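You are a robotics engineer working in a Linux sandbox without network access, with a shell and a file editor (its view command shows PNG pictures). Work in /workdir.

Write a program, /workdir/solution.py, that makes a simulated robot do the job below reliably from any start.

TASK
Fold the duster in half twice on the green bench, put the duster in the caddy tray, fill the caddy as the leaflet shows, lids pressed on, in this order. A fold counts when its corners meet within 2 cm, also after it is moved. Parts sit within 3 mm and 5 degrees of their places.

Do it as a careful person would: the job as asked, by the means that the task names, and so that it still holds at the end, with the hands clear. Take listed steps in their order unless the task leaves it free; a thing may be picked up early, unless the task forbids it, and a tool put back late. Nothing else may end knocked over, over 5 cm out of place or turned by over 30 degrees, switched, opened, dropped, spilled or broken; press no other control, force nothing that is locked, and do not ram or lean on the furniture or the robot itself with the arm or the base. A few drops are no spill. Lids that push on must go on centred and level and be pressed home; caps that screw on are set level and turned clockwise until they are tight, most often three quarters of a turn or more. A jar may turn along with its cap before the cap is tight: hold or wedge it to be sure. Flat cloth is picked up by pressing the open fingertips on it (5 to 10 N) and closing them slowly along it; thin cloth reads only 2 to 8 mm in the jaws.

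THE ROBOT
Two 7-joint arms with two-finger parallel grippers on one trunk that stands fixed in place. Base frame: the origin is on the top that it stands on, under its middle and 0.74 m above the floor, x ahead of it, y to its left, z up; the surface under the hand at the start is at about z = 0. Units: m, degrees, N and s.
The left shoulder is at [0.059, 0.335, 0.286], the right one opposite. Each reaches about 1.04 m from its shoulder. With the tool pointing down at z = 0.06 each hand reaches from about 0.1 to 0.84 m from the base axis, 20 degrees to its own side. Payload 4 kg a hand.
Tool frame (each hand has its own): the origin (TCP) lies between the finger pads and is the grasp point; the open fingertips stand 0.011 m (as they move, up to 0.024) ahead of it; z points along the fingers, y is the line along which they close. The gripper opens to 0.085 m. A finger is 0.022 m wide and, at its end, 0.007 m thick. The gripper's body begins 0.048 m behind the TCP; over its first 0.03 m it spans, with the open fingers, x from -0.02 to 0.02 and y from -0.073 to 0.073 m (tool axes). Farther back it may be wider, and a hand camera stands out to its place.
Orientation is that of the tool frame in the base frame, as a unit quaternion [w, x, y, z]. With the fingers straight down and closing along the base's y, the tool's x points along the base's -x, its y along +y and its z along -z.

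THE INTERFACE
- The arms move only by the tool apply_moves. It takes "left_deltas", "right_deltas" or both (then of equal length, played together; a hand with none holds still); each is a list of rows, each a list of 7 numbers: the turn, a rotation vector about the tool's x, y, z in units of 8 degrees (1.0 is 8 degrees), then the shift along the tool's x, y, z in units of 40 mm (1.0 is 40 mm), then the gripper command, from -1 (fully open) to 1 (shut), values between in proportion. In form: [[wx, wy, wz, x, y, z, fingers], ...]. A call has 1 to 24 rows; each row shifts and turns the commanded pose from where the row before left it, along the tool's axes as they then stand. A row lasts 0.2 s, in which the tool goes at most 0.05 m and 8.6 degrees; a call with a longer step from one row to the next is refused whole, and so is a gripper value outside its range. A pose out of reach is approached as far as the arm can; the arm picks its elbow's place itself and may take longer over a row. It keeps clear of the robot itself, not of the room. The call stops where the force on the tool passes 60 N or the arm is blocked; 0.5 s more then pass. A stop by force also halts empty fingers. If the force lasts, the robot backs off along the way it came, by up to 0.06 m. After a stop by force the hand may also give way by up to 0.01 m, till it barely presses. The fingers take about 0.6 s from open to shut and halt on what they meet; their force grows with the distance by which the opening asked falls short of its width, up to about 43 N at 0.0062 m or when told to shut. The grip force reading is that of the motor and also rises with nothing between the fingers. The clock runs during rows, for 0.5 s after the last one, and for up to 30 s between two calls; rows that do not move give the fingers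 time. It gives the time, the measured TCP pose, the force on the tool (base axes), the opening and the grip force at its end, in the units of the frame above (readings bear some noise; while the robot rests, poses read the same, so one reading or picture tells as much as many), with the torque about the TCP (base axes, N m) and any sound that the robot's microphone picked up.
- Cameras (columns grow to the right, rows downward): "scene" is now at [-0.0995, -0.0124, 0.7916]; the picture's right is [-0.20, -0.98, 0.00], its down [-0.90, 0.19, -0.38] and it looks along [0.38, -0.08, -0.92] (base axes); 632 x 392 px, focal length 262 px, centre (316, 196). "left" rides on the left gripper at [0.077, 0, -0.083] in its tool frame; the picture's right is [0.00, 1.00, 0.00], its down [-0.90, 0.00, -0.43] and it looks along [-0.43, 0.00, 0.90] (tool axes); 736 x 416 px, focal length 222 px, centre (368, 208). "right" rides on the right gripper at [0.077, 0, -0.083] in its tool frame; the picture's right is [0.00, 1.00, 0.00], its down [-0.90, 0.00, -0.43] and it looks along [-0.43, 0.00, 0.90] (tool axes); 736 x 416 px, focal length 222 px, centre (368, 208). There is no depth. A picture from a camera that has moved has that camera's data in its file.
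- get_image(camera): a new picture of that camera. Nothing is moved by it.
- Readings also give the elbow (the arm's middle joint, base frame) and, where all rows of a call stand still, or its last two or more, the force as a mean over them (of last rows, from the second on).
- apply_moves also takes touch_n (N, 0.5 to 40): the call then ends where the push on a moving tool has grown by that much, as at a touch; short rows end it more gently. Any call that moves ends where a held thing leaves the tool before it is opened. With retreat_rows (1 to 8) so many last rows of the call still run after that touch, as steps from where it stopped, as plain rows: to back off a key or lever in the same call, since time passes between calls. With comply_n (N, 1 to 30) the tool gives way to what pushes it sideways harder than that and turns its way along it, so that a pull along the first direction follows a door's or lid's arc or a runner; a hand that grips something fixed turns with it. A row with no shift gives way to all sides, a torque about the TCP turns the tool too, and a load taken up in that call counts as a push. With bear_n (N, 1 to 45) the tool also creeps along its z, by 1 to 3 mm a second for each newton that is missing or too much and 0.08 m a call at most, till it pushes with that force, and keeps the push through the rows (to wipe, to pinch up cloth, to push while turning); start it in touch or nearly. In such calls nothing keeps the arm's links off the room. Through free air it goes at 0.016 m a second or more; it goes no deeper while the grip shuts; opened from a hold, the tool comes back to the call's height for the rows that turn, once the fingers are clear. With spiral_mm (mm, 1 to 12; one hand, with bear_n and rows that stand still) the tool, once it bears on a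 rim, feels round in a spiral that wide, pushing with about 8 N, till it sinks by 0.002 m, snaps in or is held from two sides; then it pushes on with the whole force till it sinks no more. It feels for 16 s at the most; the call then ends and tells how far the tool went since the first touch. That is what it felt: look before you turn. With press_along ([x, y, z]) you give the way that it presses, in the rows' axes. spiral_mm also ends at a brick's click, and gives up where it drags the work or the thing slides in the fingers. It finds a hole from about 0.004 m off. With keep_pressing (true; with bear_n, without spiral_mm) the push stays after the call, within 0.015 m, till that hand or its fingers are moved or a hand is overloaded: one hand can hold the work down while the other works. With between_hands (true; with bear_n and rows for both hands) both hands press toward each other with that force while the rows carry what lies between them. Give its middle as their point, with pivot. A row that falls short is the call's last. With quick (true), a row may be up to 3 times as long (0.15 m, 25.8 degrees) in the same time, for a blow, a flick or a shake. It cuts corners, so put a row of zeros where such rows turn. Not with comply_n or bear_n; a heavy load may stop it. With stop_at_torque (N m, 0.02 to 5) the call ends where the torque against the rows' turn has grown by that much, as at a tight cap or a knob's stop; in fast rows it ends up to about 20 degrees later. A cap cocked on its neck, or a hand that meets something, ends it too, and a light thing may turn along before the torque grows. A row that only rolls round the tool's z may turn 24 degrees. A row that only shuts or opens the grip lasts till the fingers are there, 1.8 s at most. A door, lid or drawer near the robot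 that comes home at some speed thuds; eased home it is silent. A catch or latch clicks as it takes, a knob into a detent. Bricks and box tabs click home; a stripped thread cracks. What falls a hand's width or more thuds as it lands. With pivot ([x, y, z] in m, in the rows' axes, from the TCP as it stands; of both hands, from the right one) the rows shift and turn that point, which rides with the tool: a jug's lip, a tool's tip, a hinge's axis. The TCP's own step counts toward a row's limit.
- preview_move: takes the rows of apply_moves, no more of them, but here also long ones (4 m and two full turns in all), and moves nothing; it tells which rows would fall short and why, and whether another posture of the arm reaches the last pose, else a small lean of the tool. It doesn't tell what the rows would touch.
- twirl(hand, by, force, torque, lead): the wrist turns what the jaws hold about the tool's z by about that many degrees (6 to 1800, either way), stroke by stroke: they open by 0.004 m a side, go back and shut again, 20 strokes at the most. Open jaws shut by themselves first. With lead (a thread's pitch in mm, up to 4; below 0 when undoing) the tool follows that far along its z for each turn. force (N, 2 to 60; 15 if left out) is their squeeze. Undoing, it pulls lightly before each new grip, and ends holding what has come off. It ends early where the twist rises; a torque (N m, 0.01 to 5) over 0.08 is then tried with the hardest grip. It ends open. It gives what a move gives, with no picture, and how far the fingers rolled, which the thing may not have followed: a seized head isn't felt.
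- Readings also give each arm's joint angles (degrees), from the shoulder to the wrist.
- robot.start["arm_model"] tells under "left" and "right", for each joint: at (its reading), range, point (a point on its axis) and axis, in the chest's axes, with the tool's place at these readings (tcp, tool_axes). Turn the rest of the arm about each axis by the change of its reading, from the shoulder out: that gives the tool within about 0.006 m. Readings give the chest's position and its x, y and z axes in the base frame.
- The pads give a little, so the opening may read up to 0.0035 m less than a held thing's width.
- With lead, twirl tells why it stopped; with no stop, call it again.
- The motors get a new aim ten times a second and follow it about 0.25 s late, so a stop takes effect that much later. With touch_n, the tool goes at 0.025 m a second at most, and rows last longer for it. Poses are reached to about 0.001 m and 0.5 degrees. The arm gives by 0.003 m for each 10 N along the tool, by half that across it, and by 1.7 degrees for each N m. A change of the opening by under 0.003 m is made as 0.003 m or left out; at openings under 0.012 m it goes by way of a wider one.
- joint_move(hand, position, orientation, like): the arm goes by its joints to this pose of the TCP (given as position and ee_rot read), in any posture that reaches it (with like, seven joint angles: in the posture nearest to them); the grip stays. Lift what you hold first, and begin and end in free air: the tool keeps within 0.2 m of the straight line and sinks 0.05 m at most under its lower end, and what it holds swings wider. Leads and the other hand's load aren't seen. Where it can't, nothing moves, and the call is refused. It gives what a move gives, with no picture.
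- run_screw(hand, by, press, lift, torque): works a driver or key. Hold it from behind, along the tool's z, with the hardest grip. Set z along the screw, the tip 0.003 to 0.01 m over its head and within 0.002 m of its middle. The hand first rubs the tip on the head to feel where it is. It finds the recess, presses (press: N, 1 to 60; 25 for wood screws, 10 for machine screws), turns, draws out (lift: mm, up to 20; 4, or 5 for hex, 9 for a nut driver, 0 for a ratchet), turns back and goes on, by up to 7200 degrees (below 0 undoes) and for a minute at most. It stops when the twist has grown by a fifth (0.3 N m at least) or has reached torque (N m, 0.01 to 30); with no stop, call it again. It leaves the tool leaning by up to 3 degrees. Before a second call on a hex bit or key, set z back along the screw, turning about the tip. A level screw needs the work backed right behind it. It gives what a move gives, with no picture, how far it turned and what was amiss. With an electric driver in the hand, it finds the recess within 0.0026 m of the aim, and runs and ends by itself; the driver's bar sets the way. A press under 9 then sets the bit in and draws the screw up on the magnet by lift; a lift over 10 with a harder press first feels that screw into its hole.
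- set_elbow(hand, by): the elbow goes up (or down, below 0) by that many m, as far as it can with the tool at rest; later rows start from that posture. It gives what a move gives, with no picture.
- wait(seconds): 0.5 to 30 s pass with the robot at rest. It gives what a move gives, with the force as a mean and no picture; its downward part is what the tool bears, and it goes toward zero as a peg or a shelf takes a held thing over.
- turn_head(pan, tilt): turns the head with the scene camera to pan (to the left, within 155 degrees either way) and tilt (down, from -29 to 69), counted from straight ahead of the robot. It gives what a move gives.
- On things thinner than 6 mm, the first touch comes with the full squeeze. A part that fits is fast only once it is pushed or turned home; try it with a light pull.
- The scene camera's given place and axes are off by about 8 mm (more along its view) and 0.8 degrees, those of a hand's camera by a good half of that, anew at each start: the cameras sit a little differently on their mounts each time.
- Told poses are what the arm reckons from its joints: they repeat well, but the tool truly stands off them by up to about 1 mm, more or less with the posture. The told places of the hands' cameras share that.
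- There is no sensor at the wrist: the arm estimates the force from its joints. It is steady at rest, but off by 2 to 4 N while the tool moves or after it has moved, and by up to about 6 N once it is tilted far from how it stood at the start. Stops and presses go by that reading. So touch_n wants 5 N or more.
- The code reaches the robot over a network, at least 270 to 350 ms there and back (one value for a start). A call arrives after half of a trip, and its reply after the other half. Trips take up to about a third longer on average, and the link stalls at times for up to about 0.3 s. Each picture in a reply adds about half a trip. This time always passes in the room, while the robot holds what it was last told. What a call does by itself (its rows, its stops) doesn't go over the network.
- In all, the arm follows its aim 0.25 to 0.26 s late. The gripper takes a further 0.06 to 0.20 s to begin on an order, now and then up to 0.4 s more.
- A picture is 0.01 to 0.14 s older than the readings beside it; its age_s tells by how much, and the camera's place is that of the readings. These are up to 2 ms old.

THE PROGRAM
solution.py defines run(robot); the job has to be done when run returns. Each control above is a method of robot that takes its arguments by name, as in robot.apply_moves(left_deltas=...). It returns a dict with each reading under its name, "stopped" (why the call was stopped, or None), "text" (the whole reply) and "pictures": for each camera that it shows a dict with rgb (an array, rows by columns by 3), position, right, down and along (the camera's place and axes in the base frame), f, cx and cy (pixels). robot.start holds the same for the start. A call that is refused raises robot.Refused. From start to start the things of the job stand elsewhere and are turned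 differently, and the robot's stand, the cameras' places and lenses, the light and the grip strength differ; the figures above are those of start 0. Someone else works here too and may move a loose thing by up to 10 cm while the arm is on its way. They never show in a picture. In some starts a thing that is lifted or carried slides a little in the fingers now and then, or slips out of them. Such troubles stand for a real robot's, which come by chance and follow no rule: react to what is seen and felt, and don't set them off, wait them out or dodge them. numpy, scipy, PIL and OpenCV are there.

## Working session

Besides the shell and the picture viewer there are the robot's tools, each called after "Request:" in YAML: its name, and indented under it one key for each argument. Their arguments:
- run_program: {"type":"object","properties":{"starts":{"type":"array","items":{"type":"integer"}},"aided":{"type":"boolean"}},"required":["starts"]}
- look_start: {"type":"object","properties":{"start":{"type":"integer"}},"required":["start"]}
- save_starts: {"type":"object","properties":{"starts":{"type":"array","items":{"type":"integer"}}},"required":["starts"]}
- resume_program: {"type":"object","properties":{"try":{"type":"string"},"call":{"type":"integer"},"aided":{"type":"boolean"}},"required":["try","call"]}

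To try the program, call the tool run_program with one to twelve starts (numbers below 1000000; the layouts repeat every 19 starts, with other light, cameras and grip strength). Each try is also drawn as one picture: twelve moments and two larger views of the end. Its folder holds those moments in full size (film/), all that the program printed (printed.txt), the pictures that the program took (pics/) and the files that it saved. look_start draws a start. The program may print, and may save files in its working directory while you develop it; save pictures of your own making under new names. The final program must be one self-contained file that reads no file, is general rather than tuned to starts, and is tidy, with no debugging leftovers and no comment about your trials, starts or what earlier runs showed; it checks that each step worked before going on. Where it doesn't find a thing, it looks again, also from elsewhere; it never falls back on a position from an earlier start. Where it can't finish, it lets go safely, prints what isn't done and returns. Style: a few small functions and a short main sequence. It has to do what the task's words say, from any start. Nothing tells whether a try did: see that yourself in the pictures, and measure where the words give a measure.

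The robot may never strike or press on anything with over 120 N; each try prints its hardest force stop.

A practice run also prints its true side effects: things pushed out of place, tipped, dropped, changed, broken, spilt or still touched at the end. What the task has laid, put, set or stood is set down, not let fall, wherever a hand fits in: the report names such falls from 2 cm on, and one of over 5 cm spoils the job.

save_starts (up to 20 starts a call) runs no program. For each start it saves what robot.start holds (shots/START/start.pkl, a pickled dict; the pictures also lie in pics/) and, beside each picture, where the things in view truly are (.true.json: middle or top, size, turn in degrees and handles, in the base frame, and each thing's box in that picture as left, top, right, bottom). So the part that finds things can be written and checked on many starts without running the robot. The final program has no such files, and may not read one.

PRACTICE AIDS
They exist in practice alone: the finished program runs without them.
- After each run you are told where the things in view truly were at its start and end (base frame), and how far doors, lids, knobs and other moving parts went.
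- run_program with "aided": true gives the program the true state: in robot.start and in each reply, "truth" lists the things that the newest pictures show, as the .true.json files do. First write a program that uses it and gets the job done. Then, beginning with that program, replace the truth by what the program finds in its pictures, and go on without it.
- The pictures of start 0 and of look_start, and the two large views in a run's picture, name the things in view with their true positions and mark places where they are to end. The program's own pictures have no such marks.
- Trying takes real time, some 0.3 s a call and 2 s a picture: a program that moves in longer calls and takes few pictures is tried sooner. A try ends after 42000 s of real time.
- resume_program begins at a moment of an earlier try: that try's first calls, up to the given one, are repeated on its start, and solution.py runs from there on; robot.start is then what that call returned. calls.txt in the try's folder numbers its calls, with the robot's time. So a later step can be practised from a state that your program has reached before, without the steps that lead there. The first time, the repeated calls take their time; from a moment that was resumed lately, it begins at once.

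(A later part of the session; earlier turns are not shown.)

```bash
cd /workdir; python3 - <<'E'
s=open('src/40_see.py').read()
a=s.index('SHADES = ['); b=s.index('COLOURS =')
s=s[:a]+'''SHADES = [("green", (-0.60, -0.16, 0.14), (0.35, 0.05, 0.045)),
          ("grey metal", (0.05, 0.00, 0.00), (0.28, 0.02, 0.02)),
          ("cream metal gold", (-0.08, 0.035, 0.08), (0.30, 0.02, 0.03)),
          ("wood gold", (-0.18, 0.21, 0.39), (0.28, 0.04, 0.07)), ("wood", (-0.80, 0.26, 0.47), (0.30, 0.04, 0.08)),
          ("amber gold", (-0.62, 0.31, 0.90), (0.28, 0.04, 0.20)),
          ("yellow gold", (-0.15, 0.20, 1.00), (0.35, 0.05, 0.25)),
          ("blue", (-0.66, -0.38, -0.30), (0.30, 0.13, 0.08)),
          ("red", (-0.80, 0.82, 0.12), (0.30, 0.16, 0.08)),
          ("brown", (-0.90, 0.34, 0.25), (0.32, 0.07, 0.07)), ("brown", (-0.45, 0.24, 0.10), (0.22, 0.06, 0.05)),
          ("brown", (-0.02, 0.11, 0.02), (0.20, 0.035, 0.025)),
          ("black", (-1.25, 0.03, 0.02), (0.35, 0.035, 0.045)), ("black", (-1.90, 0.13, 0.13), (0.45, 0.06, 0.07)),
          ("black", (-0.55, 0.015, -0.025), (0.25, 0.02, 0.02))]
'''+s[b:]
open('src/40_see.py','w').write(s)
s=open('src/45_shape.py').read()
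s=s.replace('''    points, agreed, seen = apply(frames, shape.points), 0, 0
''','''    points, agreed, seen = apply(frames, shape.points), 0, 0
    worth = np.where(shape.colours == COLOURS.index("metal"), 1, 2)    # metal looks like the board, so it proves nothing
''').replace("(2 * picture.chances[(shape.colours, *cells)] - 1)","(worth * picture.chances[(shape.colours, *cells)] - 1)")
open('src/45_shape.py','w').write(s)
s=open('src/55_parts.py').read()
s=s.replace('''[(0, 0, "metal"), (27.5, 0, colour), (27.5, 8, colour), (20.5, 10, "wood"), (18.7, 10, colour), (0, 10)]''','''[(0, 0, colour), (27.5, 0, colour), (27.5, 6.5, colour), (26.3, 8, colour), (20.4, 9.2, "gold"), (18.6, 9.5, colour), (0, 10)]''')
s=s.replace('(23.8, 27, colour)','(23.4, 27, colour)')
open('src/55_parts.py','w').write(s)
s=open('dev/rec.py').read()
s=s.replace("[PAL[c] for c in ns['COLOURS']]","[PAL[c] if c not in('metal','gold') else (0,0,0) for c in ns['COLOURS']]").replace("(1-p.chances.sum(0))","(1-p.chances.sum(0)+p.chance('metal','gold'))")
open('dev/rec.py','w').write(s)
E
python3 dev/t_parts.py 0 3 5 6 8 10 13 15 16
```

```text
0 6 s; brown tin MISSING 0.15; black tin 1.1/1° q33|13; brown lid 3.0/179° q61|34; black lid 0.8/-1° q50|44; oil 2.7/3° q47|18; cleaner 1.1/2° q52|22; cream 0.9/0° q48|9; brush 0.9/2° q52|34; knob 1.2/-2° q66|12
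3 6 s; brown tin 0.6/1° q43|19; black tin 0.1/1° q37|15; brown lid MISSING 0.33; black lid 0.8/3° q55|15; oil 1.4/2° q58|14; cleaner 0.5/1° q60|28; cream 1.3/0° q57|19; brush 1.1/3° q47|33; knob 1.9/1° q58|15
5 6 s; brown tin 0.8/2° q35|25; black tin 0.8/2° q33|20; brown lid MISSING 0.25; black lid MISSING 0.22; oil bottle MISSING 0.21; cleaner 0.7/2° q55|29; cream 0.7/2° q66|34; brush 2.1/2° q51|24; knob 0.8/-3° q62|11
6 6 s; brown tin 0.7/2° q34|22; black tin 0.8/1° q35|13; brown lid 1.5/179° q62|58; black lid 2.1/-1° q49|42; oil 1.1/1° q42|28; cleaner 2.4/1° q54|14; cream 1.5/0° q57|6; brush 0.9/-3° q51|33; knob 2.7/0° q51|21
8 6 s; brown tin 0.8/1° q49|19; black tin 0.5/1° q42|14; brown lid 1.2/3° q58|19; black lid 1.1/3° q56|40; oil bottle MISSING 0.19; cleaner 0.9/1° q49|35; cream 0.3/1° q62|11; brush 1.0/-2° q54|40; knob 1.8/0° q59|22
10 6 s; brown tin 0.7/1° q37|26; black tin 0.6/1° q39|23; brown lid MISSING 0.36; black lid 2.3/178° q63|54; oil 1.6/1° q64|28; cleaner 1.0/1° q59|25; cream 0.7/0° q61|6; brush 1.6/2° q48|36; knob 1.4/1° q59|18
13 6 s; brown tin 1.1/1° q44|17; black tin 0.5/1° q34|21; brown lid MISSING 0.17; black lid 0.2/2° q47|21; oil 1.4/1° q44|6; cleaner 1.3/1° q56|12; cream 1.3/3° q53|2; brush 1.7/2° q50|33; knob 1.5/-3° q62|17
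15 6 s; brown tin 1.1/1° q37|25; black tin 0.5/2° q37|15; brown lid MISSING 0.23; black lid MISSING 0.36; oil 0.9/3° q52|24; cleaner 0.4/1° q58|11; cream 0.3/0° q55|4; brush 2.6/1° q47|36; knob 0.5/-4° q60|27
16 6 s; brown tin MISSING 0.18; black tin 453.0/89° q26|19; brown lid 1.6/178° q66|60; black lid MISSING 0.19; oil 0.7/0° q38|7; cleaner 0.6/2° q66|33; cream 0.6/0° q63|5; brush 0.7/0° q51|27; knob 1.3/-2° q66|16
```

```bash
cd /workdir; cat > /tmp/t5.py <<'E'
import sys,time; sys.path.insert(0,'/workdir/dev')
from rec import *
ns=load_src(); globals().update({k:v for k,v in ns.items() if k[:2]!='__'})
TF=pickle.load(open('/tmp/true_frames.pkl','rb'))
for s,k in eval(sys.argv[1]):
    r,P=calibrated(ns,s); P=P['right']; part=leaflet_parts()[k]; F=TF[s][k]; m=part.middle(F)
    sp=spots_of(r.rig,part.colour,P); d=[round(norm((x-m)[:2])*1000) for x in sp]
    print(s,part.name,'true like',likeness(part.shape,F[None],P).round(2),'q',round(refine(part,F,P)[1],2),'spots',d)
    x=sp[int(np.argmin(d))]
    for G in guesses(r.rig,part,P,x):
        H,q=refine(part,G,P); print('    guess',((part.middle(G)-m)*1000).round(),round(angle_between(G[:3,2],F[:3,2])),likeness(part.shape,G[None],P).round(2),'->',((part.middle(H)-m)*1000).round(),round(angle_between(H[:3,2],F[:3,2])),round(q,2))
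E
python3 /tmp/t5.py "[(0,0),(3,2),(5,2),(5,3),(5,4),(8,4),(10,2),(13,2),(15,2),(15,3),(16,0),(16,1),(16,3)]"
```

```text
0 brown tin true like [-0.06] q 0.31 spots [481, 359, 328, 17, 514, 271, 195, 148, 24]
    guess [ 1. -0. -0.] 7 [-0.02] -> [ 0. -0.  0.] 1 0.31
    guess [-18.   6.   5.] 83 [-0.13] -> [-18.   6.   7.] 111 0.11
3 brown lid true like [0.43] q 0.54 spots [256, 5, 85, 57, 287, 119, 544, 145, 30]
    guess [ 0. -0.  5.] 13 [0.52] -> [ 0. -0.  1.] 1 0.56
    guess [-0.  0.  0.] 176 [0.52] -> [-0. -0. -2.] 178 0.64
5 brown lid true like [0.32] q 0.42 spots [6, 255, 287, 150, 145, 33, 95, 219, 151]
    guess [ 1. -0.  5.] 12 [0.43] -> [ 0. -0.  1.] 1 0.44
    guess [11.  2. 22.] 76 [0.32] -> [14.  3. 20.] 79 0.13
5 black lid true like [0.31] q 0.44 spots [309, 7, 234, 416, 127, 202, 158, 587, 291]
    guess [ 0. -1.  0.] 1 [0.38] -> [ 0. -0.  1.] 1 0.45
    guess [ 1. -1.  1.] 174 [0.25] -> [ 0. -0. -2.] 179 0.52
5 oil bottle true like [-0.21] q 0.27 spots [6, 392, 376, 380, 431, 344, 411, 257]
    guess [-3. -4.  2.] 13 [-0.15] -> [-2. -2.  0.] 5 0.21
    guess [-22. -29. -23.] 104 [-0.36] -> [-21. -30. -22.] 111 0.04
8 oil bottle true like [0.04] q 0.39 spots [5, 408, 399, 381, 385, 396, 412, 416, 44]
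    guess [14.  3.  2.] 23 [0.18] -> [10.  2.  1.] 16 0.17
    guess [ 12.  -3. -14.] 71 [-0.15] -> [ 11.  -2. -14.] 73 0.07
10 brown lid true like [0.38] q 0.5 spots [262, 85, 85, 13, 284, 414, 35, 229, 200]
    guess [-1.  0.  1.] 9 [0.51] -> [-0.  0.  1.] 1 0.51
    guess [-0.  1. -2.] 175 [0.56] -> [ 1.  0. -2.] 179 0.57
13 brown lid true like [0.39] q 0.48 spots [248, 4, 117, 125, 285, 146, 354, 33, 99]
    guess [-1.  0.  1.] 2 [0.48] -> [ 0. -0.  1.] 1 0.5
    guess [ -2. -10.  18.] 117 [0.41] -> [-2. -9. 14.] 133 0.23
15 brown lid true like [0.41] q 0.42 spots [299, 231, 13, 311, 205, 255, 338, 573, 39]
    guess [-1.  1. -1.] 3 [0.48] -> [-0. -0.  1.] 2 0.42
    guess [-0. -0.  8.] 38 [0.45] -> [-2.  2.  4.] 25 0.17
15 black lid true like [0.41] q 0.49 spots [3, 190, 372, 298, 77, 317, 289, 267, 202]
    guess [ 1. -0.  1.] 3 [0.48] -> [ 0. -0.  1.] 1 0.51
    guess [ 1. -0.  0.] 175 [0.32] -> [ 0.  0. -2.] 178 0.55
16 brown tin true like [-0.06] q 0.31 spots [274, 467, 445, 15, 26, 308, 399, 255, 51]
    guess [ 2.  0. -0.] 2 [0.02] -> [ 0. -0.  0.] 1 0.32
    guess [-22.  11.   2.] 107 [-0.08] -> [-19.   6.   7.] 115 0.15
16 black tin true like [0.19] q 0.36 spots [392, 102, 492, 9, 338, 89, 446, 411, 505]
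    guess [-1. -1.  1.] 4 [0.21] -> [ 0. -0.  1.] 2 0.36
    guess [-8.  3. 11.] 40 [0.14] -> [-6.  3. 16.] 44 0.13
16 black lid true like [0.46] q 0.57 spots [313, 14, 426, 101, 244, 178, 521, 484, 582]
    guess [-1. -1. -1.] 4 [0.53] -> [ 0. -0.  1.] 1 0.59
    guess [ 0. -0. -1.] 175 [0.45] -> [-0. -0. -2.] 178 0.61
```

```bash
cd /workdir; python3 - <<'E'
s=open('src/40_see.py').read()
a=s.index('SHADES = ['); b=s.index('@dataclass')
s=s[:a]+'''SHADES = [("green", (-0.60, -0.16, 0.14), (0.35, 0.05, 0.045)),
          ("grey", (0.05, 0.00, 0.00), (0.28, 0.02, 0.02)),
          ("cream", (-0.08, 0.035, 0.08), (0.30, 0.02, 0.03)),
          ("wood", (-0.18, 0.21, 0.39), (0.28, 0.04, 0.07)), ("wood", (-0.85, 0.26, 0.45), (0.30, 0.04, 0.07)),
          ("amber", (-0.62, 0.31, 0.90), (0.28, 0.04, 0.20)), ("amber", (-0.55, 0.27, 0.60), (0.28, 0.04, 0.10)),
          ("yellow", (-0.15, 0.20, 1.00), (0.35, 0.05, 0.25)),
          ("blue", (-0.66, -0.38, -0.30), (0.30, 0.13, 0.08)),
          ("red", (-0.80, 0.82, 0.12), (0.30, 0.16, 0.08)),
          ("brown", (-0.90, 0.34, 0.25), (0.32, 0.07, 0.07)), ("brown", (-0.45, 0.24, 0.10), (0.22, 0.06, 0.05)),
          ("brown", (-0.02, 0.11, 0.02), (0.20, 0.035, 0.025)),
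          ("black", (-1.25, 0.03, 0.02), (0.35, 0.035, 0.045)), ("black", (-1.90, 0.13, 0.13), (0.45, 0.06, 0.07)),
          ("black", (-0.55, 0.015, -0.025), (0.25, 0.02, 0.02))]
METAL, GOLD = "grey or cream", "yellow or amber or wood or cream"
COLOURS = [*dict.fromkeys(name for name, _, _ in SHADES), METAL, GOLD, "amber or cream", "blue or cream", "cream or cream"]


'''+s[b:]
s=s.replace("[[colour in names.split() for names, _, _ in SHADES] for colour in COLOURS]","[[name in colour for name, _, _ in SHADES] for colour in COLOURS]")
open('src/40_see.py','w').write(s)
s=open('src/45_shape.py').read()
s=s.replace('COLOURS.index("metal")','COLOURS.index(METAL)')
s=s.replace('''        self.core, self.at =''','''        self.borders = np.diff([COLOURS.index(ring[2].split()[0]) for ring in profile[:-1]]) != 0
        self.core, self.at =''').replace("(np.diff(self.colours) != 0)[:, None]","self.borders[:, None]")
open('src/45_shape.py','w').write(s)
s=open('src/55_parts.py').read()
s=s.replace('"metal"','METAL').replace('"gold"','GOLD')
s=s.replace('''[(0, 0, colour), (15, 0, colour), (15, 56, colour), (8.5, 65, "black"), (9, 65.5, "black"), (9, 82, "black"), (0, 82)]''','''[(0, 0, colour), (15, 0, colour), (15, 18, colour + " or cream"), (15, 43, colour), (15, 56, colour),
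               (8.5, 65, "black"), (9, 65.5, "black"), (9, 82, "black"), (0, 82)]''')
s=s.replace('''        found += [(part, *refine(part, frame, pictures)) for frame in frames[np.argsort(-likeness(part.shape, frames, pictures))[:5]]]''','''        found += [(part, *refine(part, frame, pictures)) for frame in frames[likeness(part.shape, frames, pictures) > -0.25]]''')
s=s.replace('''    return moved(values), colours * borne[:, 0].sum() / (borne[:, 1].sum() + 10)''','''    odds = 0.7 if moved(values)[2, 2] < -0.5 else 1    # a bare underside has few edges to get wrong
    return moved(values), odds * colours * borne[:, 0].sum() / (borne[:, 1].sum() + 10)''')
open('src/55_parts.py','w').write(s)
s=open('dev/rec.py').read()
s=s.replace("[PAL[c] if c not in('metal','gold') else (0,0,0) for c in ns['COLOURS']]","[PAL.get(c,(0,0,0)) for c in ns['COLOURS']]").replace("(1-p.chances.sum(0)+p.chance('metal','gold'))","(1-p.chance(*[c for c in ns['COLOURS'] if c in PAL]))")
open('dev/rec.py','w').write(s)
E
python3 dev/t_parts.py 0 3 5 6 8 10 13 15 16
```

```text
0 7 s; brown tin 1.9/1° q32|20; black tin 1.1/1° q33|13; brown lid 2.5/3° q56|43; black lid 0.8/-2° q49|34; oil 2.6/3° q54|23; cleaner 1.1/3° q63|29; cream 0.8/0° q48|24; brush 0.8/2° q52|33; knob 1.2/-2° q67|12
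3 8 s; brown tin 0.6/1° q43|19; black tin 0.0/1° q38|14; brown lid 1.2/3° q60|24; black lid 0.8/3° q54|21; oil 1.4/2° q64|14; cleaner 0.5/1° q64|29; cream 1.3/0° q56|22; brush 1.1/3° q47|24; knob 1.9/0° q58|15
5 7 s; brown tin 0.8/2° q34|21; black tin 0.8/2° q33|20; brown lid 1.3/2° q45|38; black lid 1.1/2° q45|36; oil 0.6/0° q33|8; cleaner 0.9/2° q61|24; cream 0.6/2° q66|32; brush 2.1/2° q51|24; knob 0.8/-3° q62|16
6 7 s; brown tin 0.7/2° q34|22; black tin 0.7/1° q35|15; brown lid 2.1/3° q60|44; black lid 2.1/-1° q51|31; oil 1.1/1° q47|30; cleaner 2.4/1° q53|15; cream 1.5/0° q56|14; brush 0.9/-4° q51|31; knob 2.7/0° q51|21
8 7 s; brown tin 0.8/1° q48|15; black tin 0.5/1° q42|15; brown lid 1.3/3° q58|44; black lid 1.0/3° q56|43; oil 0.9/1° q44|9; cleaner 0.9/1° q52|39; cream 0.3/1° q63|19; brush 1.0/-2° q54|37; knob 1.8/0° q59|23
10 7 s; brown tin 0.6/1° q38|18; black tin 0.6/1° q39|21; brown lid 1.1/-3° q53|40; black lid 0.9/3° q56|44; oil 1.5/1° q69|14; cleaner 1.0/1° q62|25; cream 0.7/0° q62|17; brush 1.6/2° q49|35; knob 1.4/1° q59|18
13 7 s; brown tin 1.1/1° q44|17; black tin 0.5/1° q34|21; brown lid 0.6/3° q53|43; black lid 0.2/2° q47|37; oil 1.5/1° q48|8; cleaner 1.3/1° q56|10; cream 1.3/3° q53|16; brush 1.6/2° q50|33; knob 1.5/-3° q61|17
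15 7 s; brown tin 1.2/1° q37|22; black tin 0.5/2° q37|15; brown lid 1.6/-3° q43|32; black lid 1.2/3° q51|34; oil 0.8/2° q56|11; cleaner 0.4/1° q59|13; cream 0.3/0° q55|26; brush 2.6/1° q47|34; knob 0.6/-4° q60|27
16 7 s; brown tin 0.7/-0° q32|27; black tin 1.0/0° q36|25; brown lid 2.0/3° q63|46; black lid 1.9/3° q57|43; oil 0.7/0° q41|9; cleaner 0.6/2° q68|34; cream 0.6/0° q63|9; brush 0.8/0° q52|28; knob 1.3/-2° q66|15
```

```bash
cd /workdir; python3 - <<'E'
s=open('src/10_geom.py').read()
s=s.replace('''def shifted(frame, by):
    return pose(frame[:3, 3] + by, frame[:3, :3])
''','''def shifted(frame, by):
    moved = frame.copy()
    moved[..., :3, 3] += by
    return moved


def spun(degrees, axis=Z):
    return pose((0, 0, 0), turn(axis, degrees))
''')
s=s.replace('''def angle_between''','''def turned_by(frame):
    return np.degrees(np.arccos(np.clip((np.trace(frame[..., :3, :3], axis1=-2, axis2=-1) - 1) / 2, -1, 1)))


def angle_between''')
open('src/10_geom.py','w').write(s)

s=open('src/20_arm.py').read()
a=s.index('    def elbow_up'); b=s.index('def arm_balls')
s=s[:a]+'''    def elbow_up(self, tools):
        """Shoulder, elbow and wrist for tool poses, with the elbow as high as it goes."""
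        shoulder, wrist = self.points[1], apply(tools, [(0, 0, -0.31)])[:, 0]
        upper, fore = norm(self.points[[3, 5]] - self.points[[1, 3]])
        span, along = norm(wrist - shoulder)[:, None], unit(wrist - shoulder)
        ahead = (upper ** 2 - fore ** 2 + span ** 2) / (2 * span)
        aside = unit(Z - along[:, 2:] * along) * np.sqrt(np.maximum(upper ** 2 - ahead ** 2, 0))
        return np.stack([shoulder + 0 * wrist, shoulder + ahead * along + aside, wrist], axis=1)


'''+s[b:]
open('src/20_arm.py','w').write(s)

s=open('src/30_rig.py').read()
s=s.replace("        self.clutter = np.zeros((0, 4))                     # balls round the loose things\n","        self.parts = []\n")
a=s.index('    def clearance'); b=s.index('    def stance')
s=s[:a]+'''    def gaps(self, centres, radii):
        """Smallest gap from sets of balls to the room and the loose things."""
        distances = [room_distance(centres, self.board[:3, 3])]
        for part in self.parts:
            if part.frame is not None:
                distances.append(part.shape.solids[0].distance(apply(inv(part.frame), centres)))
        return (np.min(distances, axis=0) - radii).min(axis=-1)

    def own_gaps(self, centres, radii):
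        """Smallest gap from an arm to both shoulder columns and to itself."""
        columns = np.array([self.arms[h].points[1] - Z * z for h in HANDS for z in np.arange(0, 0.29, 0.04)])
        return np.minimum(ball_gap(centres[:, 11:], radii[11:], columns, np.full(len(columns), 0.056)),
                          ball_gap(centres[:, 21:], radii[21:], centres[:, :7], radii[:7] - 0.005))

    def clearance(self, hand, q, alone=False):
        """Smallest gap to the room, the loose things and the robot itself, per posture."""
        centres, radii = self.body(hand, q)
        gaps = [self.gaps(centres, radii), self.own_gaps(centres, radii)]
        if not alone:
            other = HANDS[hand == "left"]
            gaps.append(ball_gap(centres, radii + 0.01, *self.body(other, self.joints(other)[None])))
        return np.min(gaps, axis=0)

'''+s[b:]
s=s.replace('''                joints = self.arms[hand].elbow_up(tool)
                centres, radii = arm_balls(joints[None], tool[None], shut)
                span = norm(joints[2] - joints[0])''','''                joints = self.arms[hand].elbow_up(tool[None])
                centres, radii = arm_balls(joints, tool[None], shut)
                span = norm(joints[0, 2] - joints[0, 0])''')
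s=s.replace('''        top = max(here[2, 3], frames[0][2, 3], 0.17)
        raised = [shifted(f, Z * (top - f[2, 3])) for f in (here, frames[0])]
        for route in ([frames[0]], [*raised, frames[0]]):
''','''        for top in (0, 0.1, 0.135, 0.17, 0.22):
            route = [*(shifted(f, Z * max(top - f[2, 3], 0)) for f in (here, frames[0])), frames[0]]
''')
open('src/30_rig.py','w').write(s)

s=open('src/45_shape.py').read()
a=s.index('    def holds(self, points, margin'); b=s.index('    def edges(self, eye):')
s=s[:a]+'''    def distance(self, points):
        p = points - self.at
        q = np.abs(p[..., :2]) - self.core
        side = norm(np.maximum(q, 0)) + np.minimum(q.max(axis=-1), 0) - np.interp(p[..., 2], self.heights[1:-1], self.radii[1:-1])
        end = np.maximum(self.heights[0] - p[..., 2], p[..., 2] - self.heights[-1])
        return np.hypot(np.maximum(side, 0), np.maximum(end, 0)) + np.minimum(np.maximum(side, end), 0)

'''+s[b:]
s=s.replace("np.any([solid.holds(points) for solid in self.solids], axis=0)","np.any([solid.distance(points) < -0.0004 for solid in self.solids], axis=0)")
open('src/45_shape.py','w').write(s)

s=open('src/55_parts.py').read()
s=s.replace('''    colour: str     # the colour that gives it away
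    home: np.ndarray    # its place on the caddy
    frame: np.ndarray = None    # where it was last seen
''','''    colour: str                 # the colour that gives it away
    home: np.ndarray            # its place on the caddy
    holds: list                 # where the fingers may take it: height and width
    frame: np.ndarray = None    # where it was last seen
''')
s=s.replace("pose((0.003, y, 0.018)))","pose((0.003, y, 0.018)), [(0.016, 0.05), (0.022, 0.05)])")
s=s.replace("pose((0.003, y, 0.037)))","pose((0.003, y, 0.037)), [(0.005, 0.055)])")
s=s.replace("pose((0.070, y, 0.018)))","pose((0.070, y, 0.018)), [(0.044, 0.03)])")
s=s.replace("turn(Z, 90))),","turn(Z, 90)), [(0.023, 0.028)]),")
s=s.replace("pose((-0.066, -0.152, 0.018)))]","pose((-0.066, -0.152, 0.018)), [(0.036, 0.0228)])]")
open('src/55_parts.py','w').write(s)
E
cat > src/60_plan.py <<'E'
# ---------------------------------------------------------------- planning how to move a part

HAND = "right"


@dataclass
class Move:
    """How a part is to be held (the tool's pose in its frame) and where it is to go."""
    grip: np.ndarray
    width: float
    opening: float
    goal: np.ndarray
    homeward: bool


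def backed(tool, by=0.045):
    return shifted(tool, -by * unit(tool[..., :3, 2] - Z))


def fitness(rig, tools, width, opening):
    """Cost of working at these tool poses; infinite where the arm has no room or reach."""
    cost = (angle_between(tools[:, :3, 2], -Z) / 35) ** 2 + 6 * np.abs(tools[:, 2, 1])
    cost[tools[:, 2, 2] > -0.4] = np.inf
    for stand, jaws in ((tools, width), (tools, opening), (backed(tools, 0.02), opening), (backed(tools), opening)):
        live = np.nonzero(np.isfinite(cost))[0]
        joints = rig.arms[HAND].elbow_up(stand[live])
        centres, radii = arm_balls(joints, stand[live], hand_balls(jaws))
        span, room = norm(joints[:, 2] - joints[:, 0]), rig.gaps(centres, radii)
        aside = rig.gaps(centres + 0.012 * Z, radii)
        fine = (span > 0.256) & (span < 0.7) & (room > 0.0008) & (rig.own_gaps(centres, radii) > 0.012)
        cost[live] += np.where(fine, np.exp(-np.maximum(aside, 0) / 0.005) + 0.3 * np.exp((0.256 - span) / 0.015), np.inf)
    return cost


def grips_of(part):
    """Ways to hold a part with the jaws closing along its y: cost, width and the tool's pose."""
    for (height, width), pitch, (depth, aside) in itertools.product(
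            part.holds, (0, 15, 22, 30, 45, 60, 75, 90, 105, 120, 135), ((0.011, 0), (0.007, 0), (0.004, 0), (0.002, 0.005))):
        for sign in (1, -1)[:1 + (pitch > 0)]:
            axes = downward(0, sign * pitch)
            yield 0.008 / depth, width, pose(Z * height - axes @ (sign * aside, 0, fingertip(width) - depth), axes)


def free_spots(rig, part):
    """Level places, clear of other things and handy for the arm, nearest to the part first."""
    spots = apply(rig.board, [(x, y, 0) for x in np.arange(-0.2, 0.2, 0.02) for y in np.arange(-0.5, 0.5, 0.02)])
    spots[:, 2] = ground(rig, spots)
    around = spots[:, None] + [0.05 * heading(a) for a in range(0, 360, 30)]
    reach = norm((spots - rig.arms[HAND].points[1])[:, :2])
    fine = (ground(rig, around) == spots[:, 2:]).all(axis=1) & (spots[:, 2] < 0.02) & (reach > 0.29) & (reach < 0.62)
    fine &= room_distance(spots + 0.12 * Z, rig.board[:3, 3]) > 0.075
    for other in rig.parts:
        if other is not part and other.frame is not None:
            fine &= norm((spots - other.middle(other.frame))[:, :2]) > 0.085
    spots, chosen = spots[fine], []
    for spot in spots[np.argsort(norm(spots - part.frame[:3, 3]))]:
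        if len(chosen) < 4 and all(norm(spot - other) > 0.11 for other in chosen):
            chosen.append(spot)
    return chosen


def goals_of(rig, part):
    """Sets of poses to bring the part to, the most useful first: home, standing, lying."""
    tilt, yaws = angle_between(part.frame[:3, 2], Z), np.arange(0, 360, 30)
    if tilt < 1:
        yield True, np.array([rig.caddy @ part.home @ spun(yaw) for yaw in (yaws if part.round else (0, 180))])
    spots = free_spots(rig, part)
    for tilts in ([0], [70, -70] if part.height < 0.02 else [90, -90])[:1 + (tilt > 45)]:
        turns = Rotation.from_euler("ZY", list(itertools.product(yaws, tilts)), degrees=True)
        for spot in spots:
            yield False, (turns, spot)


def carry_path(rig, part, move, pick):
    """Tool poses from the pick to just over the goal, as low as the hand and its load allow."""
    place, load = move.goal @ move.grip, part.shape.hull[::3]
    start, end = shifted(pick, 0.015 * Z), shifted(place, (0.025 if move.homeward else 0.015) * Z)
    balls = np.vstack([hand_balls(move.width), np.c_[apply(inv(move.grip), load), np.zeros(len(load))]])
    for top in np.arange(0.03, 0.25, 0.015):
        path = [shifted(f, Z * max(top - f[2, 3], 0)) for f in (start, end)]
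        rows = spaced([np.array(path)], 0.05, 25, ease=False)[0]
        if rig.gaps(apply(rows, balls[:, :3]), balls[:, 3]).min() > 0.011:
            break
    return [*path, end]


def options(rig, part):
    """Moves that have room at both ends, the most promising first."""
    if part.round and abs(part.frame[2, 2]) < 0.999:
        part.frame = part.frame @ spun(bearing(part.frame[2, :2]))
    picks, frame = [], part.frame
    for (cost, width, grip), spins in itertools.product(grips_of(part), [range(0, 360, 15)] if part.round else [(0, 180), (90, 270)]):
        if spins[0]:
            cost, width, grip = cost + 5, 0.08, shifted(grip, grip[:3, 2] * (fingertip(width) - fingertip(0.08)))
        opening, tools = min(width + 0.016, FULL_OPEN), np.array([frame @ spun(spin) @ grip for spin in spins])
        if tools[:, 2, 2].min() < -0.4:
            costs = cost + fitness(rig, tools, width, opening)
            picks += [(costs[i], width, opening, grip, spins[i]) for i in np.argsort(costs)[:4] if np.isfinite(costs[i])]
    picks = sorted(picks, key=lambda p: p[0])[:60]
    for homeward, goals in list(goals_of(rig, part)):
        part.frame, pairs = None, []
        if not homeward:
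            goals = rested(rig, part, np.tile(goals[1], (len(goals[0]), 1)), goals[0])
        for cost, width, opening, grip, spin in picks:
            if part.round or (spin % 180 == 0 and goals[0, 2, 2] > 0.9) or (spin % 180 and not homeward):
                places, pick = goals @ grip, frame @ spun(spin) @ grip
                ends = goals @ spun(-spin)
                if not (homeward or part.round):
                    lift = goals[:, 2, 3] - rested(rig, part, part.middle(goals[0]) + 0 * goals[:, :3, 3], Rotation.from_matrix(ends[:, :3, :3]))[:, 2, 3]
                    places, ends = shifted(places, -lift[:, None] * Z), shifted(ends, -lift[:, None] * Z)
                costs = cost + fitness(rig, places, width, opening) + (turned_by(inv(pick) @ places) + turned_by(inv(rig.tool(HAND)) @ pick) / 2) / 120
                pairs += [(costs[i], Move(spun(spin) @ grip, width, opening, ends[i], homeward)) for i in np.argsort(costs)[:2] if np.isfinite(costs[i])]
        part.frame = frame
        yield [move for _, move in sorted(pairs, key=lambda p: p[0])[:10]]


def plan_move(rig, part):
    """The best move that the arm can play from end to end, with the tool poses on its way."""
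    frame, opening = part.frame, rig.opening[HAND]
    for moves in options(rig, part):
        for move in moves:
            frame, pick = part.frame, part.frame @ move.grip
            part.frame, rig.opening[HAND] = None, move.opening
            path = [backed(pick), pick, *carry_path(rig, part, move, pick), move.goal @ move.grip]
            playable = len(rig.traces(HAND, rough_rows(path)[0])[0])
            part.frame, rig.opening[HAND] = frame, opening
            if playable:
                return move, path
    raise Trouble(f"no way to take the {part.name}")


E
grep -n "def middle" -A3 src/55_parts.py; cat dev/truth_tab.py | head -12
```

```text
21:    def middle(self, frame):
22-        return apply(frame, Z * self.height / 2)
23-
24-
import json,pickle,numpy as np
def truth(s):
    out=[];seen=set()
    for c in ['scene','left','right']:
        for t in json.load(open(f'shots/{s}/pics/000_{c}.true.json'))['things']:
            key=(t['name'],str(t.get('centre')))
            if key in seen: continue
            seen.add(key); out.append(t)
    return out
if __name__=='__main__':
  for nm in ['care caddy','caddy leaflet','duster','small oil bottle','small cleaner bottle','small cream bottle','polish tin','polish lid','shine brush','polish knob']:
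    print(nm)
```

```bash
cd /workdir && ls . src dev && wc -l src/*.py && cat src/10_geom.py src/20_arm.py
```

```text
.:
__pycache__
calls.pkl
dev
pics
runs
shots
solution.py
src
start0
v

dev:
base0.py
build.sh
crops.py
devlib.py
exp1.py
exp2.py
exp3.py
exp4.py
exp5.py
exp6.py
exp_base.py
g.py
kin0.py
mont.py
off.py
rec.py
t_any.py
t_exp2.py
t_exp3.py
t_exp5.py
t_layout.py
t_parts.py
truth_tab.py
why.py

src:
10_geom.py
20_arm.py
30_rig.py
40_see.py
45_shape.py
50_caddy.py
55_parts.py
60_plan.py
  102 src/10_geom.py
  111 src/20_arm.py
  236 src/30_rig.py
  122 src/40_see.py
  141 src/45_shape.py
   40 src/50_caddy.py
  129 src/55_parts.py
  131 src/60_plan.py
 1012 total
import itertools
from dataclasses import dataclass, field, replace
from functools import cached_property

import cv2
import numpy as np
from numpy.linalg import inv
from scipy import ndimage, optimize
from scipy.spatial.transform import Rotation, Slerp

X, Y, Z = np.eye(3)
HANDS = ("left", "right")


class Trouble(Exception):
    """A step did not work out."""


# ---------------------------------------------------------------- geometry

def norm(v):
    return np.linalg.norm(v, axis=-1)


def unit(v):
    v = np.asarray(v, float)
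    return v / np.maximum(norm(v), 1e-12)[..., None]


def turn(axis, degrees):
    return Rotation.from_rotvec(unit(axis) * np.radians(degrees)).as_matrix()


def pose(position, rotation=np.eye(3)):
    frame = np.eye(4)
    frame[:3, :3], frame[:3, 3] = rotation, position
    return frame


def shifted(frame, by):
    moved = frame.copy()
    moved[..., :3, 3] += by
    return moved


def spun(degrees, axis=Z):
    return pose((0, 0, 0), turn(axis, degrees))


def apply(frame, points):
    return np.asarray(points) @ np.swapaxes(frame[..., :3, :3], -1, -2) + (
        frame[..., None, :3, 3] if frame.ndim > 2 else frame[:3, 3])


def turned_by(frame):
    return np.degrees(np.arccos(np.clip((np.trace(frame[..., :3, :3], axis1=-2, axis2=-1) - 1) / 2, -1, 1)))


def angle_between(a, b):
    return np.degrees(np.arccos(np.clip(np.sum(unit(a) * unit(b), -1), -1, 1)))


def heading(degrees):
    return turn(Z, degrees) @ X


def bearing(v):
    return np.degrees(np.arctan2(v[1], v[0]))


def level(point, height=0.0):
    return np.array([point[0], point[1], height])


def downward(yaw=0.0, lean=0.0, roll=0.0):
    """Tool axes with the fingers down. The camera looks towards `yaw`; `lean` tips the fingers that way too."""
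    return Rotation.from_euler("ZXY", [yaw, roll, -lean], degrees=True).as_matrix() * [-1, 1, -1]


def spaced(frames, speed, spin, ease=True):
    """Cut a path of poses per hand into rows of 0.2 s that all hands play together."""
    legs = [np.maximum(norm(np.diff(f[:, :3, 3], axis=0)) / speed, np.degrees(Rotation.from_matrix(
        np.swapaxes(f[:-1, :3, :3], 1, 2) @ f[1:, :3, :3]).magnitude()) / spin) for f in frames]
    times = np.r_[0, np.cumsum(np.max(legs, axis=0) + 1e-5)]
    count = int(np.ceil(times[-1] / 0.2 * (4 / 3 if ease else 1)))
    middle = np.arange(count) + 0.5
    pace = np.minimum(1, np.minimum(middle, count - middle) * 4 / count) if ease else np.ones(count)
    when = np.minimum(np.r_[0, np.cumsum(pace)] / pace.sum() * times[-1], times[-1])
    paths = []
    for f in frames:
        path = np.tile(np.eye(4), (count + 1, 1, 1))
        path[:, :3, :3] = Slerp(times, Rotation.from_matrix(f[:, :3, :3]))(when).as_matrix()
        path[:, :3, 3] = np.transpose([np.interp(when, times, f[:, k, 3]) for k in range(3)])
        paths.append(path)
    return paths


def rough_rows(*paths):
    """Paths cut finely enough to plan with."""
    return spaced([np.array([p[0], *p]) for p in paths], 0.15, 50, ease=False)


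# ---------------------------------------------------------------- the arms and the room

FULL_OPEN = 0.085


def fingertip(opening):
    """How far the fingertips stand ahead of the TCP."""
    return float(np.interp(opening, [0, 0.02, 0.04, 0.06, 0.075, 0.085], [0.0245, 0.0242, 0.0227, 0.0195, 0.0153, 0.011]))


def hand_balls(opening):
    """The gripper and its camera as balls (x, y, z, radius) in the tool frame."""
    half, tip = opening / 2, fingertip(opening)
    finger = [(x, half + 0.004 + 0.12 * back, tip - 0.004 - back, 0.004 + 0.12 * back)
              for back in (0, 0.008, 0.017, 0.027) for x in (-0.007 + 0.12 * back, 0.007 - 0.12 * back)]
    finger += [(0, half + 0.014, tip - 0.045, 0.015), (0, 0.034 + half / 2, tip - 0.07, 0.017),
               (0, 0.05, -0.078, 0.02), (0.05, 0.028, -0.16, 0.032), (0.085, 0.01, -0.09, 0.027)]
    finger = np.array(finger)
    return np.vstack([finger, finger * [1, -1, 1, 1], [(0, 0, -0.085, 0.039), (0, 0, -0.125, 0.042)]])


class Arm:
    """Kinematics of one arm; every method takes whole batches of joint angles."""

    def __init__(self, model, chest):
        self.zero = np.radians(model["at"])
        self.low, self.high = np.radians(model["range"]).T
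        self.points, self.axes = np.add(model["point"], chest), unit(model["axis"])
        self.tool = pose(np.add(model["tcp"], chest), Rotation.from_matrix(np.transpose(model["tool_axes"])).as_matrix())
        self.twists = np.zeros((7, 4, 4))
        self.twists[:, :3, :3] = np.cross(np.eye(3), self.axes[:, None])
        self.twists[:, :3, 3] = np.cross(self.points, self.axes)

    def forward(self, q):
        angle = (q - self.zero)[..., None, None]
        links = np.eye(4) + np.sin(angle) * self.twists + (1 - np.cos(angle)) * (self.twists @ self.twists)
        for i in range(1, 7):
            links[:, i] = links[:, i - 1] @ links[:, i]
        points = (links[..., :3, :3] @ self.points[..., None])[..., 0] + links[..., :3, 3]
        return links[:, 6] @ self.tool, points, (links[..., :3, :3] @ self.axes[..., None])[..., 0]

    def solve(self, goal, q, rounds):
        """Move the joints as little as possible towards the goal, as the arm itself does."""
        for _ in range(rounds):
            tool, points, axes = self.forward(q)
            twist = Rotation.from_matrix(goal[:3, :3] @ np.swapaxes(tool[:, :3, :3], 1, 2)).as_rotvec()
            error = np.c_[goal[:3, 3] - tool[:, :3, 3], 0.3 * twist]
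            if norm(error).max() < 3e-4:
                break
            effect = np.concatenate([np.cross(axes, tool[:, None, :3, 3] - points), 0.3 * axes], axis=2)
            step = (effect @ np.linalg.solve(np.swapaxes(effect, 1, 2) @ effect + 1e-4 * np.eye(6), error[..., None]))[..., 0]
            q = np.clip(q + step / np.maximum(1, np.abs(step).max(1, keepdims=True) / 0.4), self.low, self.high)
        return q, norm(error) < 1e-3

    def postures(self, goal):
        """A spread of elbow-up postures that reach the goal."""
        seeds = np.random.default_rng(0).uniform([-90, 10, -60, 60, -120, -20, -170], [90, 60, 60, 120, 120, 90, 170], (60, 7))
        q, reached = self.solve(goal, np.radians(seeds), 30)
        return q[reached & (self.forward(q)[1][:, 3, 2] > 0.33)]

    def slack(self, q):
        """Degrees left to the nearest joint stop or to the stretched elbow."""
        left = np.degrees(np.minimum(q - self.low, self.high - q))
        return (left - [8, 5, 8, 3, 8, 5, 8]).min(axis=-1).clip(max=np.degrees(q[..., 3]) - 18)

    def elbow_up(self, tools):
        """Shoulder, elbow and wrist for tool poses, with the elbow as high as it goes."""
        shoulder, wrist = self.points[1], apply(tools, [(0, 0, -0.31)])[:, 0]
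        upper, fore = norm(self.points[[3, 5]] - self.points[[1, 3]])
        span, along = norm(wrist - shoulder)[:, None], unit(wrist - shoulder)
        ahead = (upper ** 2 - fore ** 2 + span ** 2) / (2 * span)
        aside = unit(Z - along[:, 2:] * along) * np.sqrt(np.maximum(upper ** 2 - ahead ** 2, 0))
        return np.stack([shoulder + 0 * wrist, shoulder + ahead * along + aside, wrist], axis=1)


def arm_balls(joints, tool, hand):
    """The links from shoulder over elbow to wrist, and the hand, as balls: centres per posture, and radii."""
    ends = np.concatenate([joints, apply(tool, [(0, 0, -0.142)])], axis=1)
    share = np.linspace(0, 1, 7)[:, None]
    links = [ends[:, k, None] * (1 - share) + ends[:, k + 1, None] * share for k in range(3)]
    radii = np.r_[np.full(7, 0.06), np.linspace(0.06, 0.046, 7), np.linspace(0.05, 0.045, 7), hand[:, 3]]
    return np.concatenate(links + [apply(tool, hand[:, :3])], axis=1), radii


def box_distance(points, low, high):
    outside = np.maximum(np.subtract(low, points), points - np.asarray(high))
    return norm(np.maximum(outside, 0)) + np.minimum(outside.max(axis=-1), 0)


def room_distance(points, caddy):
    """Distance from the furniture, which stands in a fixed way round the caddy."""
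    p = points - [*caddy[:2], 0]
    boxes = [((0.028, -0.6, 0.66), (0.4, 0.49, 2)),                # wall shelves
             ((0.12, 0.42, 0.60), (0.4, 0.47, 2)), ((0.12, -0.44, 0.60), (0.4, -0.39, 2)),    # their brackets
             ((-0.21, -0.283, -1), (0.11, 0.187, 0.012)),           # board
             ((-0.098, -0.18, -1), (0.098, 0.0, 0.028)),            # caddy deck
             ((-0.098, -0.022, -1), (0.098, -0.016, 0.04)), ((-0.098, 0.174, -1), (0.098, 0.18, 0.04)),    # tray walls
             ((-0.098, -0.022, -1), (-0.092, 0.18, 0.04)), ((0.092, -0.022, -1), (0.098, 0.18, 0.04)),
             ((0.14, 0.77, -1), (0.4, 1.3, 0.27)), ((-0.2, 0.66, -1), (0.07, 0.75, 0.02))]    # the next table's things
    leaflet = np.maximum(box_distance(p, (0.127, -0.32, -1), (0.4, 0.263, 0.27)), (p - [0.127, 0, 0]) @ unit([-0.265, 0, 0.145]))
    walls = np.minimum(np.minimum(0.37 - p[..., 0], p[..., 1] + 0.578), p[..., 2])
    post = box_distance(points, (-0.2, -0.045, -1), (0.05, 0.045, 1))
    return np.min([box_distance(p, *box) for box in boxes] + [leaflet, walls, post], axis=0)


def ball_gap(centres, radii, others, other_radii):
    """Smallest gap between two sets of balls, per posture."""
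    square = (centres ** 2).sum(-1)[..., None] + (others ** 2).sum(-1)[..., None, :] - 2 * centres @ np.swapaxes(others, -1, -2)
    return (np.sqrt(np.maximum(square, 0)) - radii[:, None] - other_radii).min(axis=(-1, -2))
```

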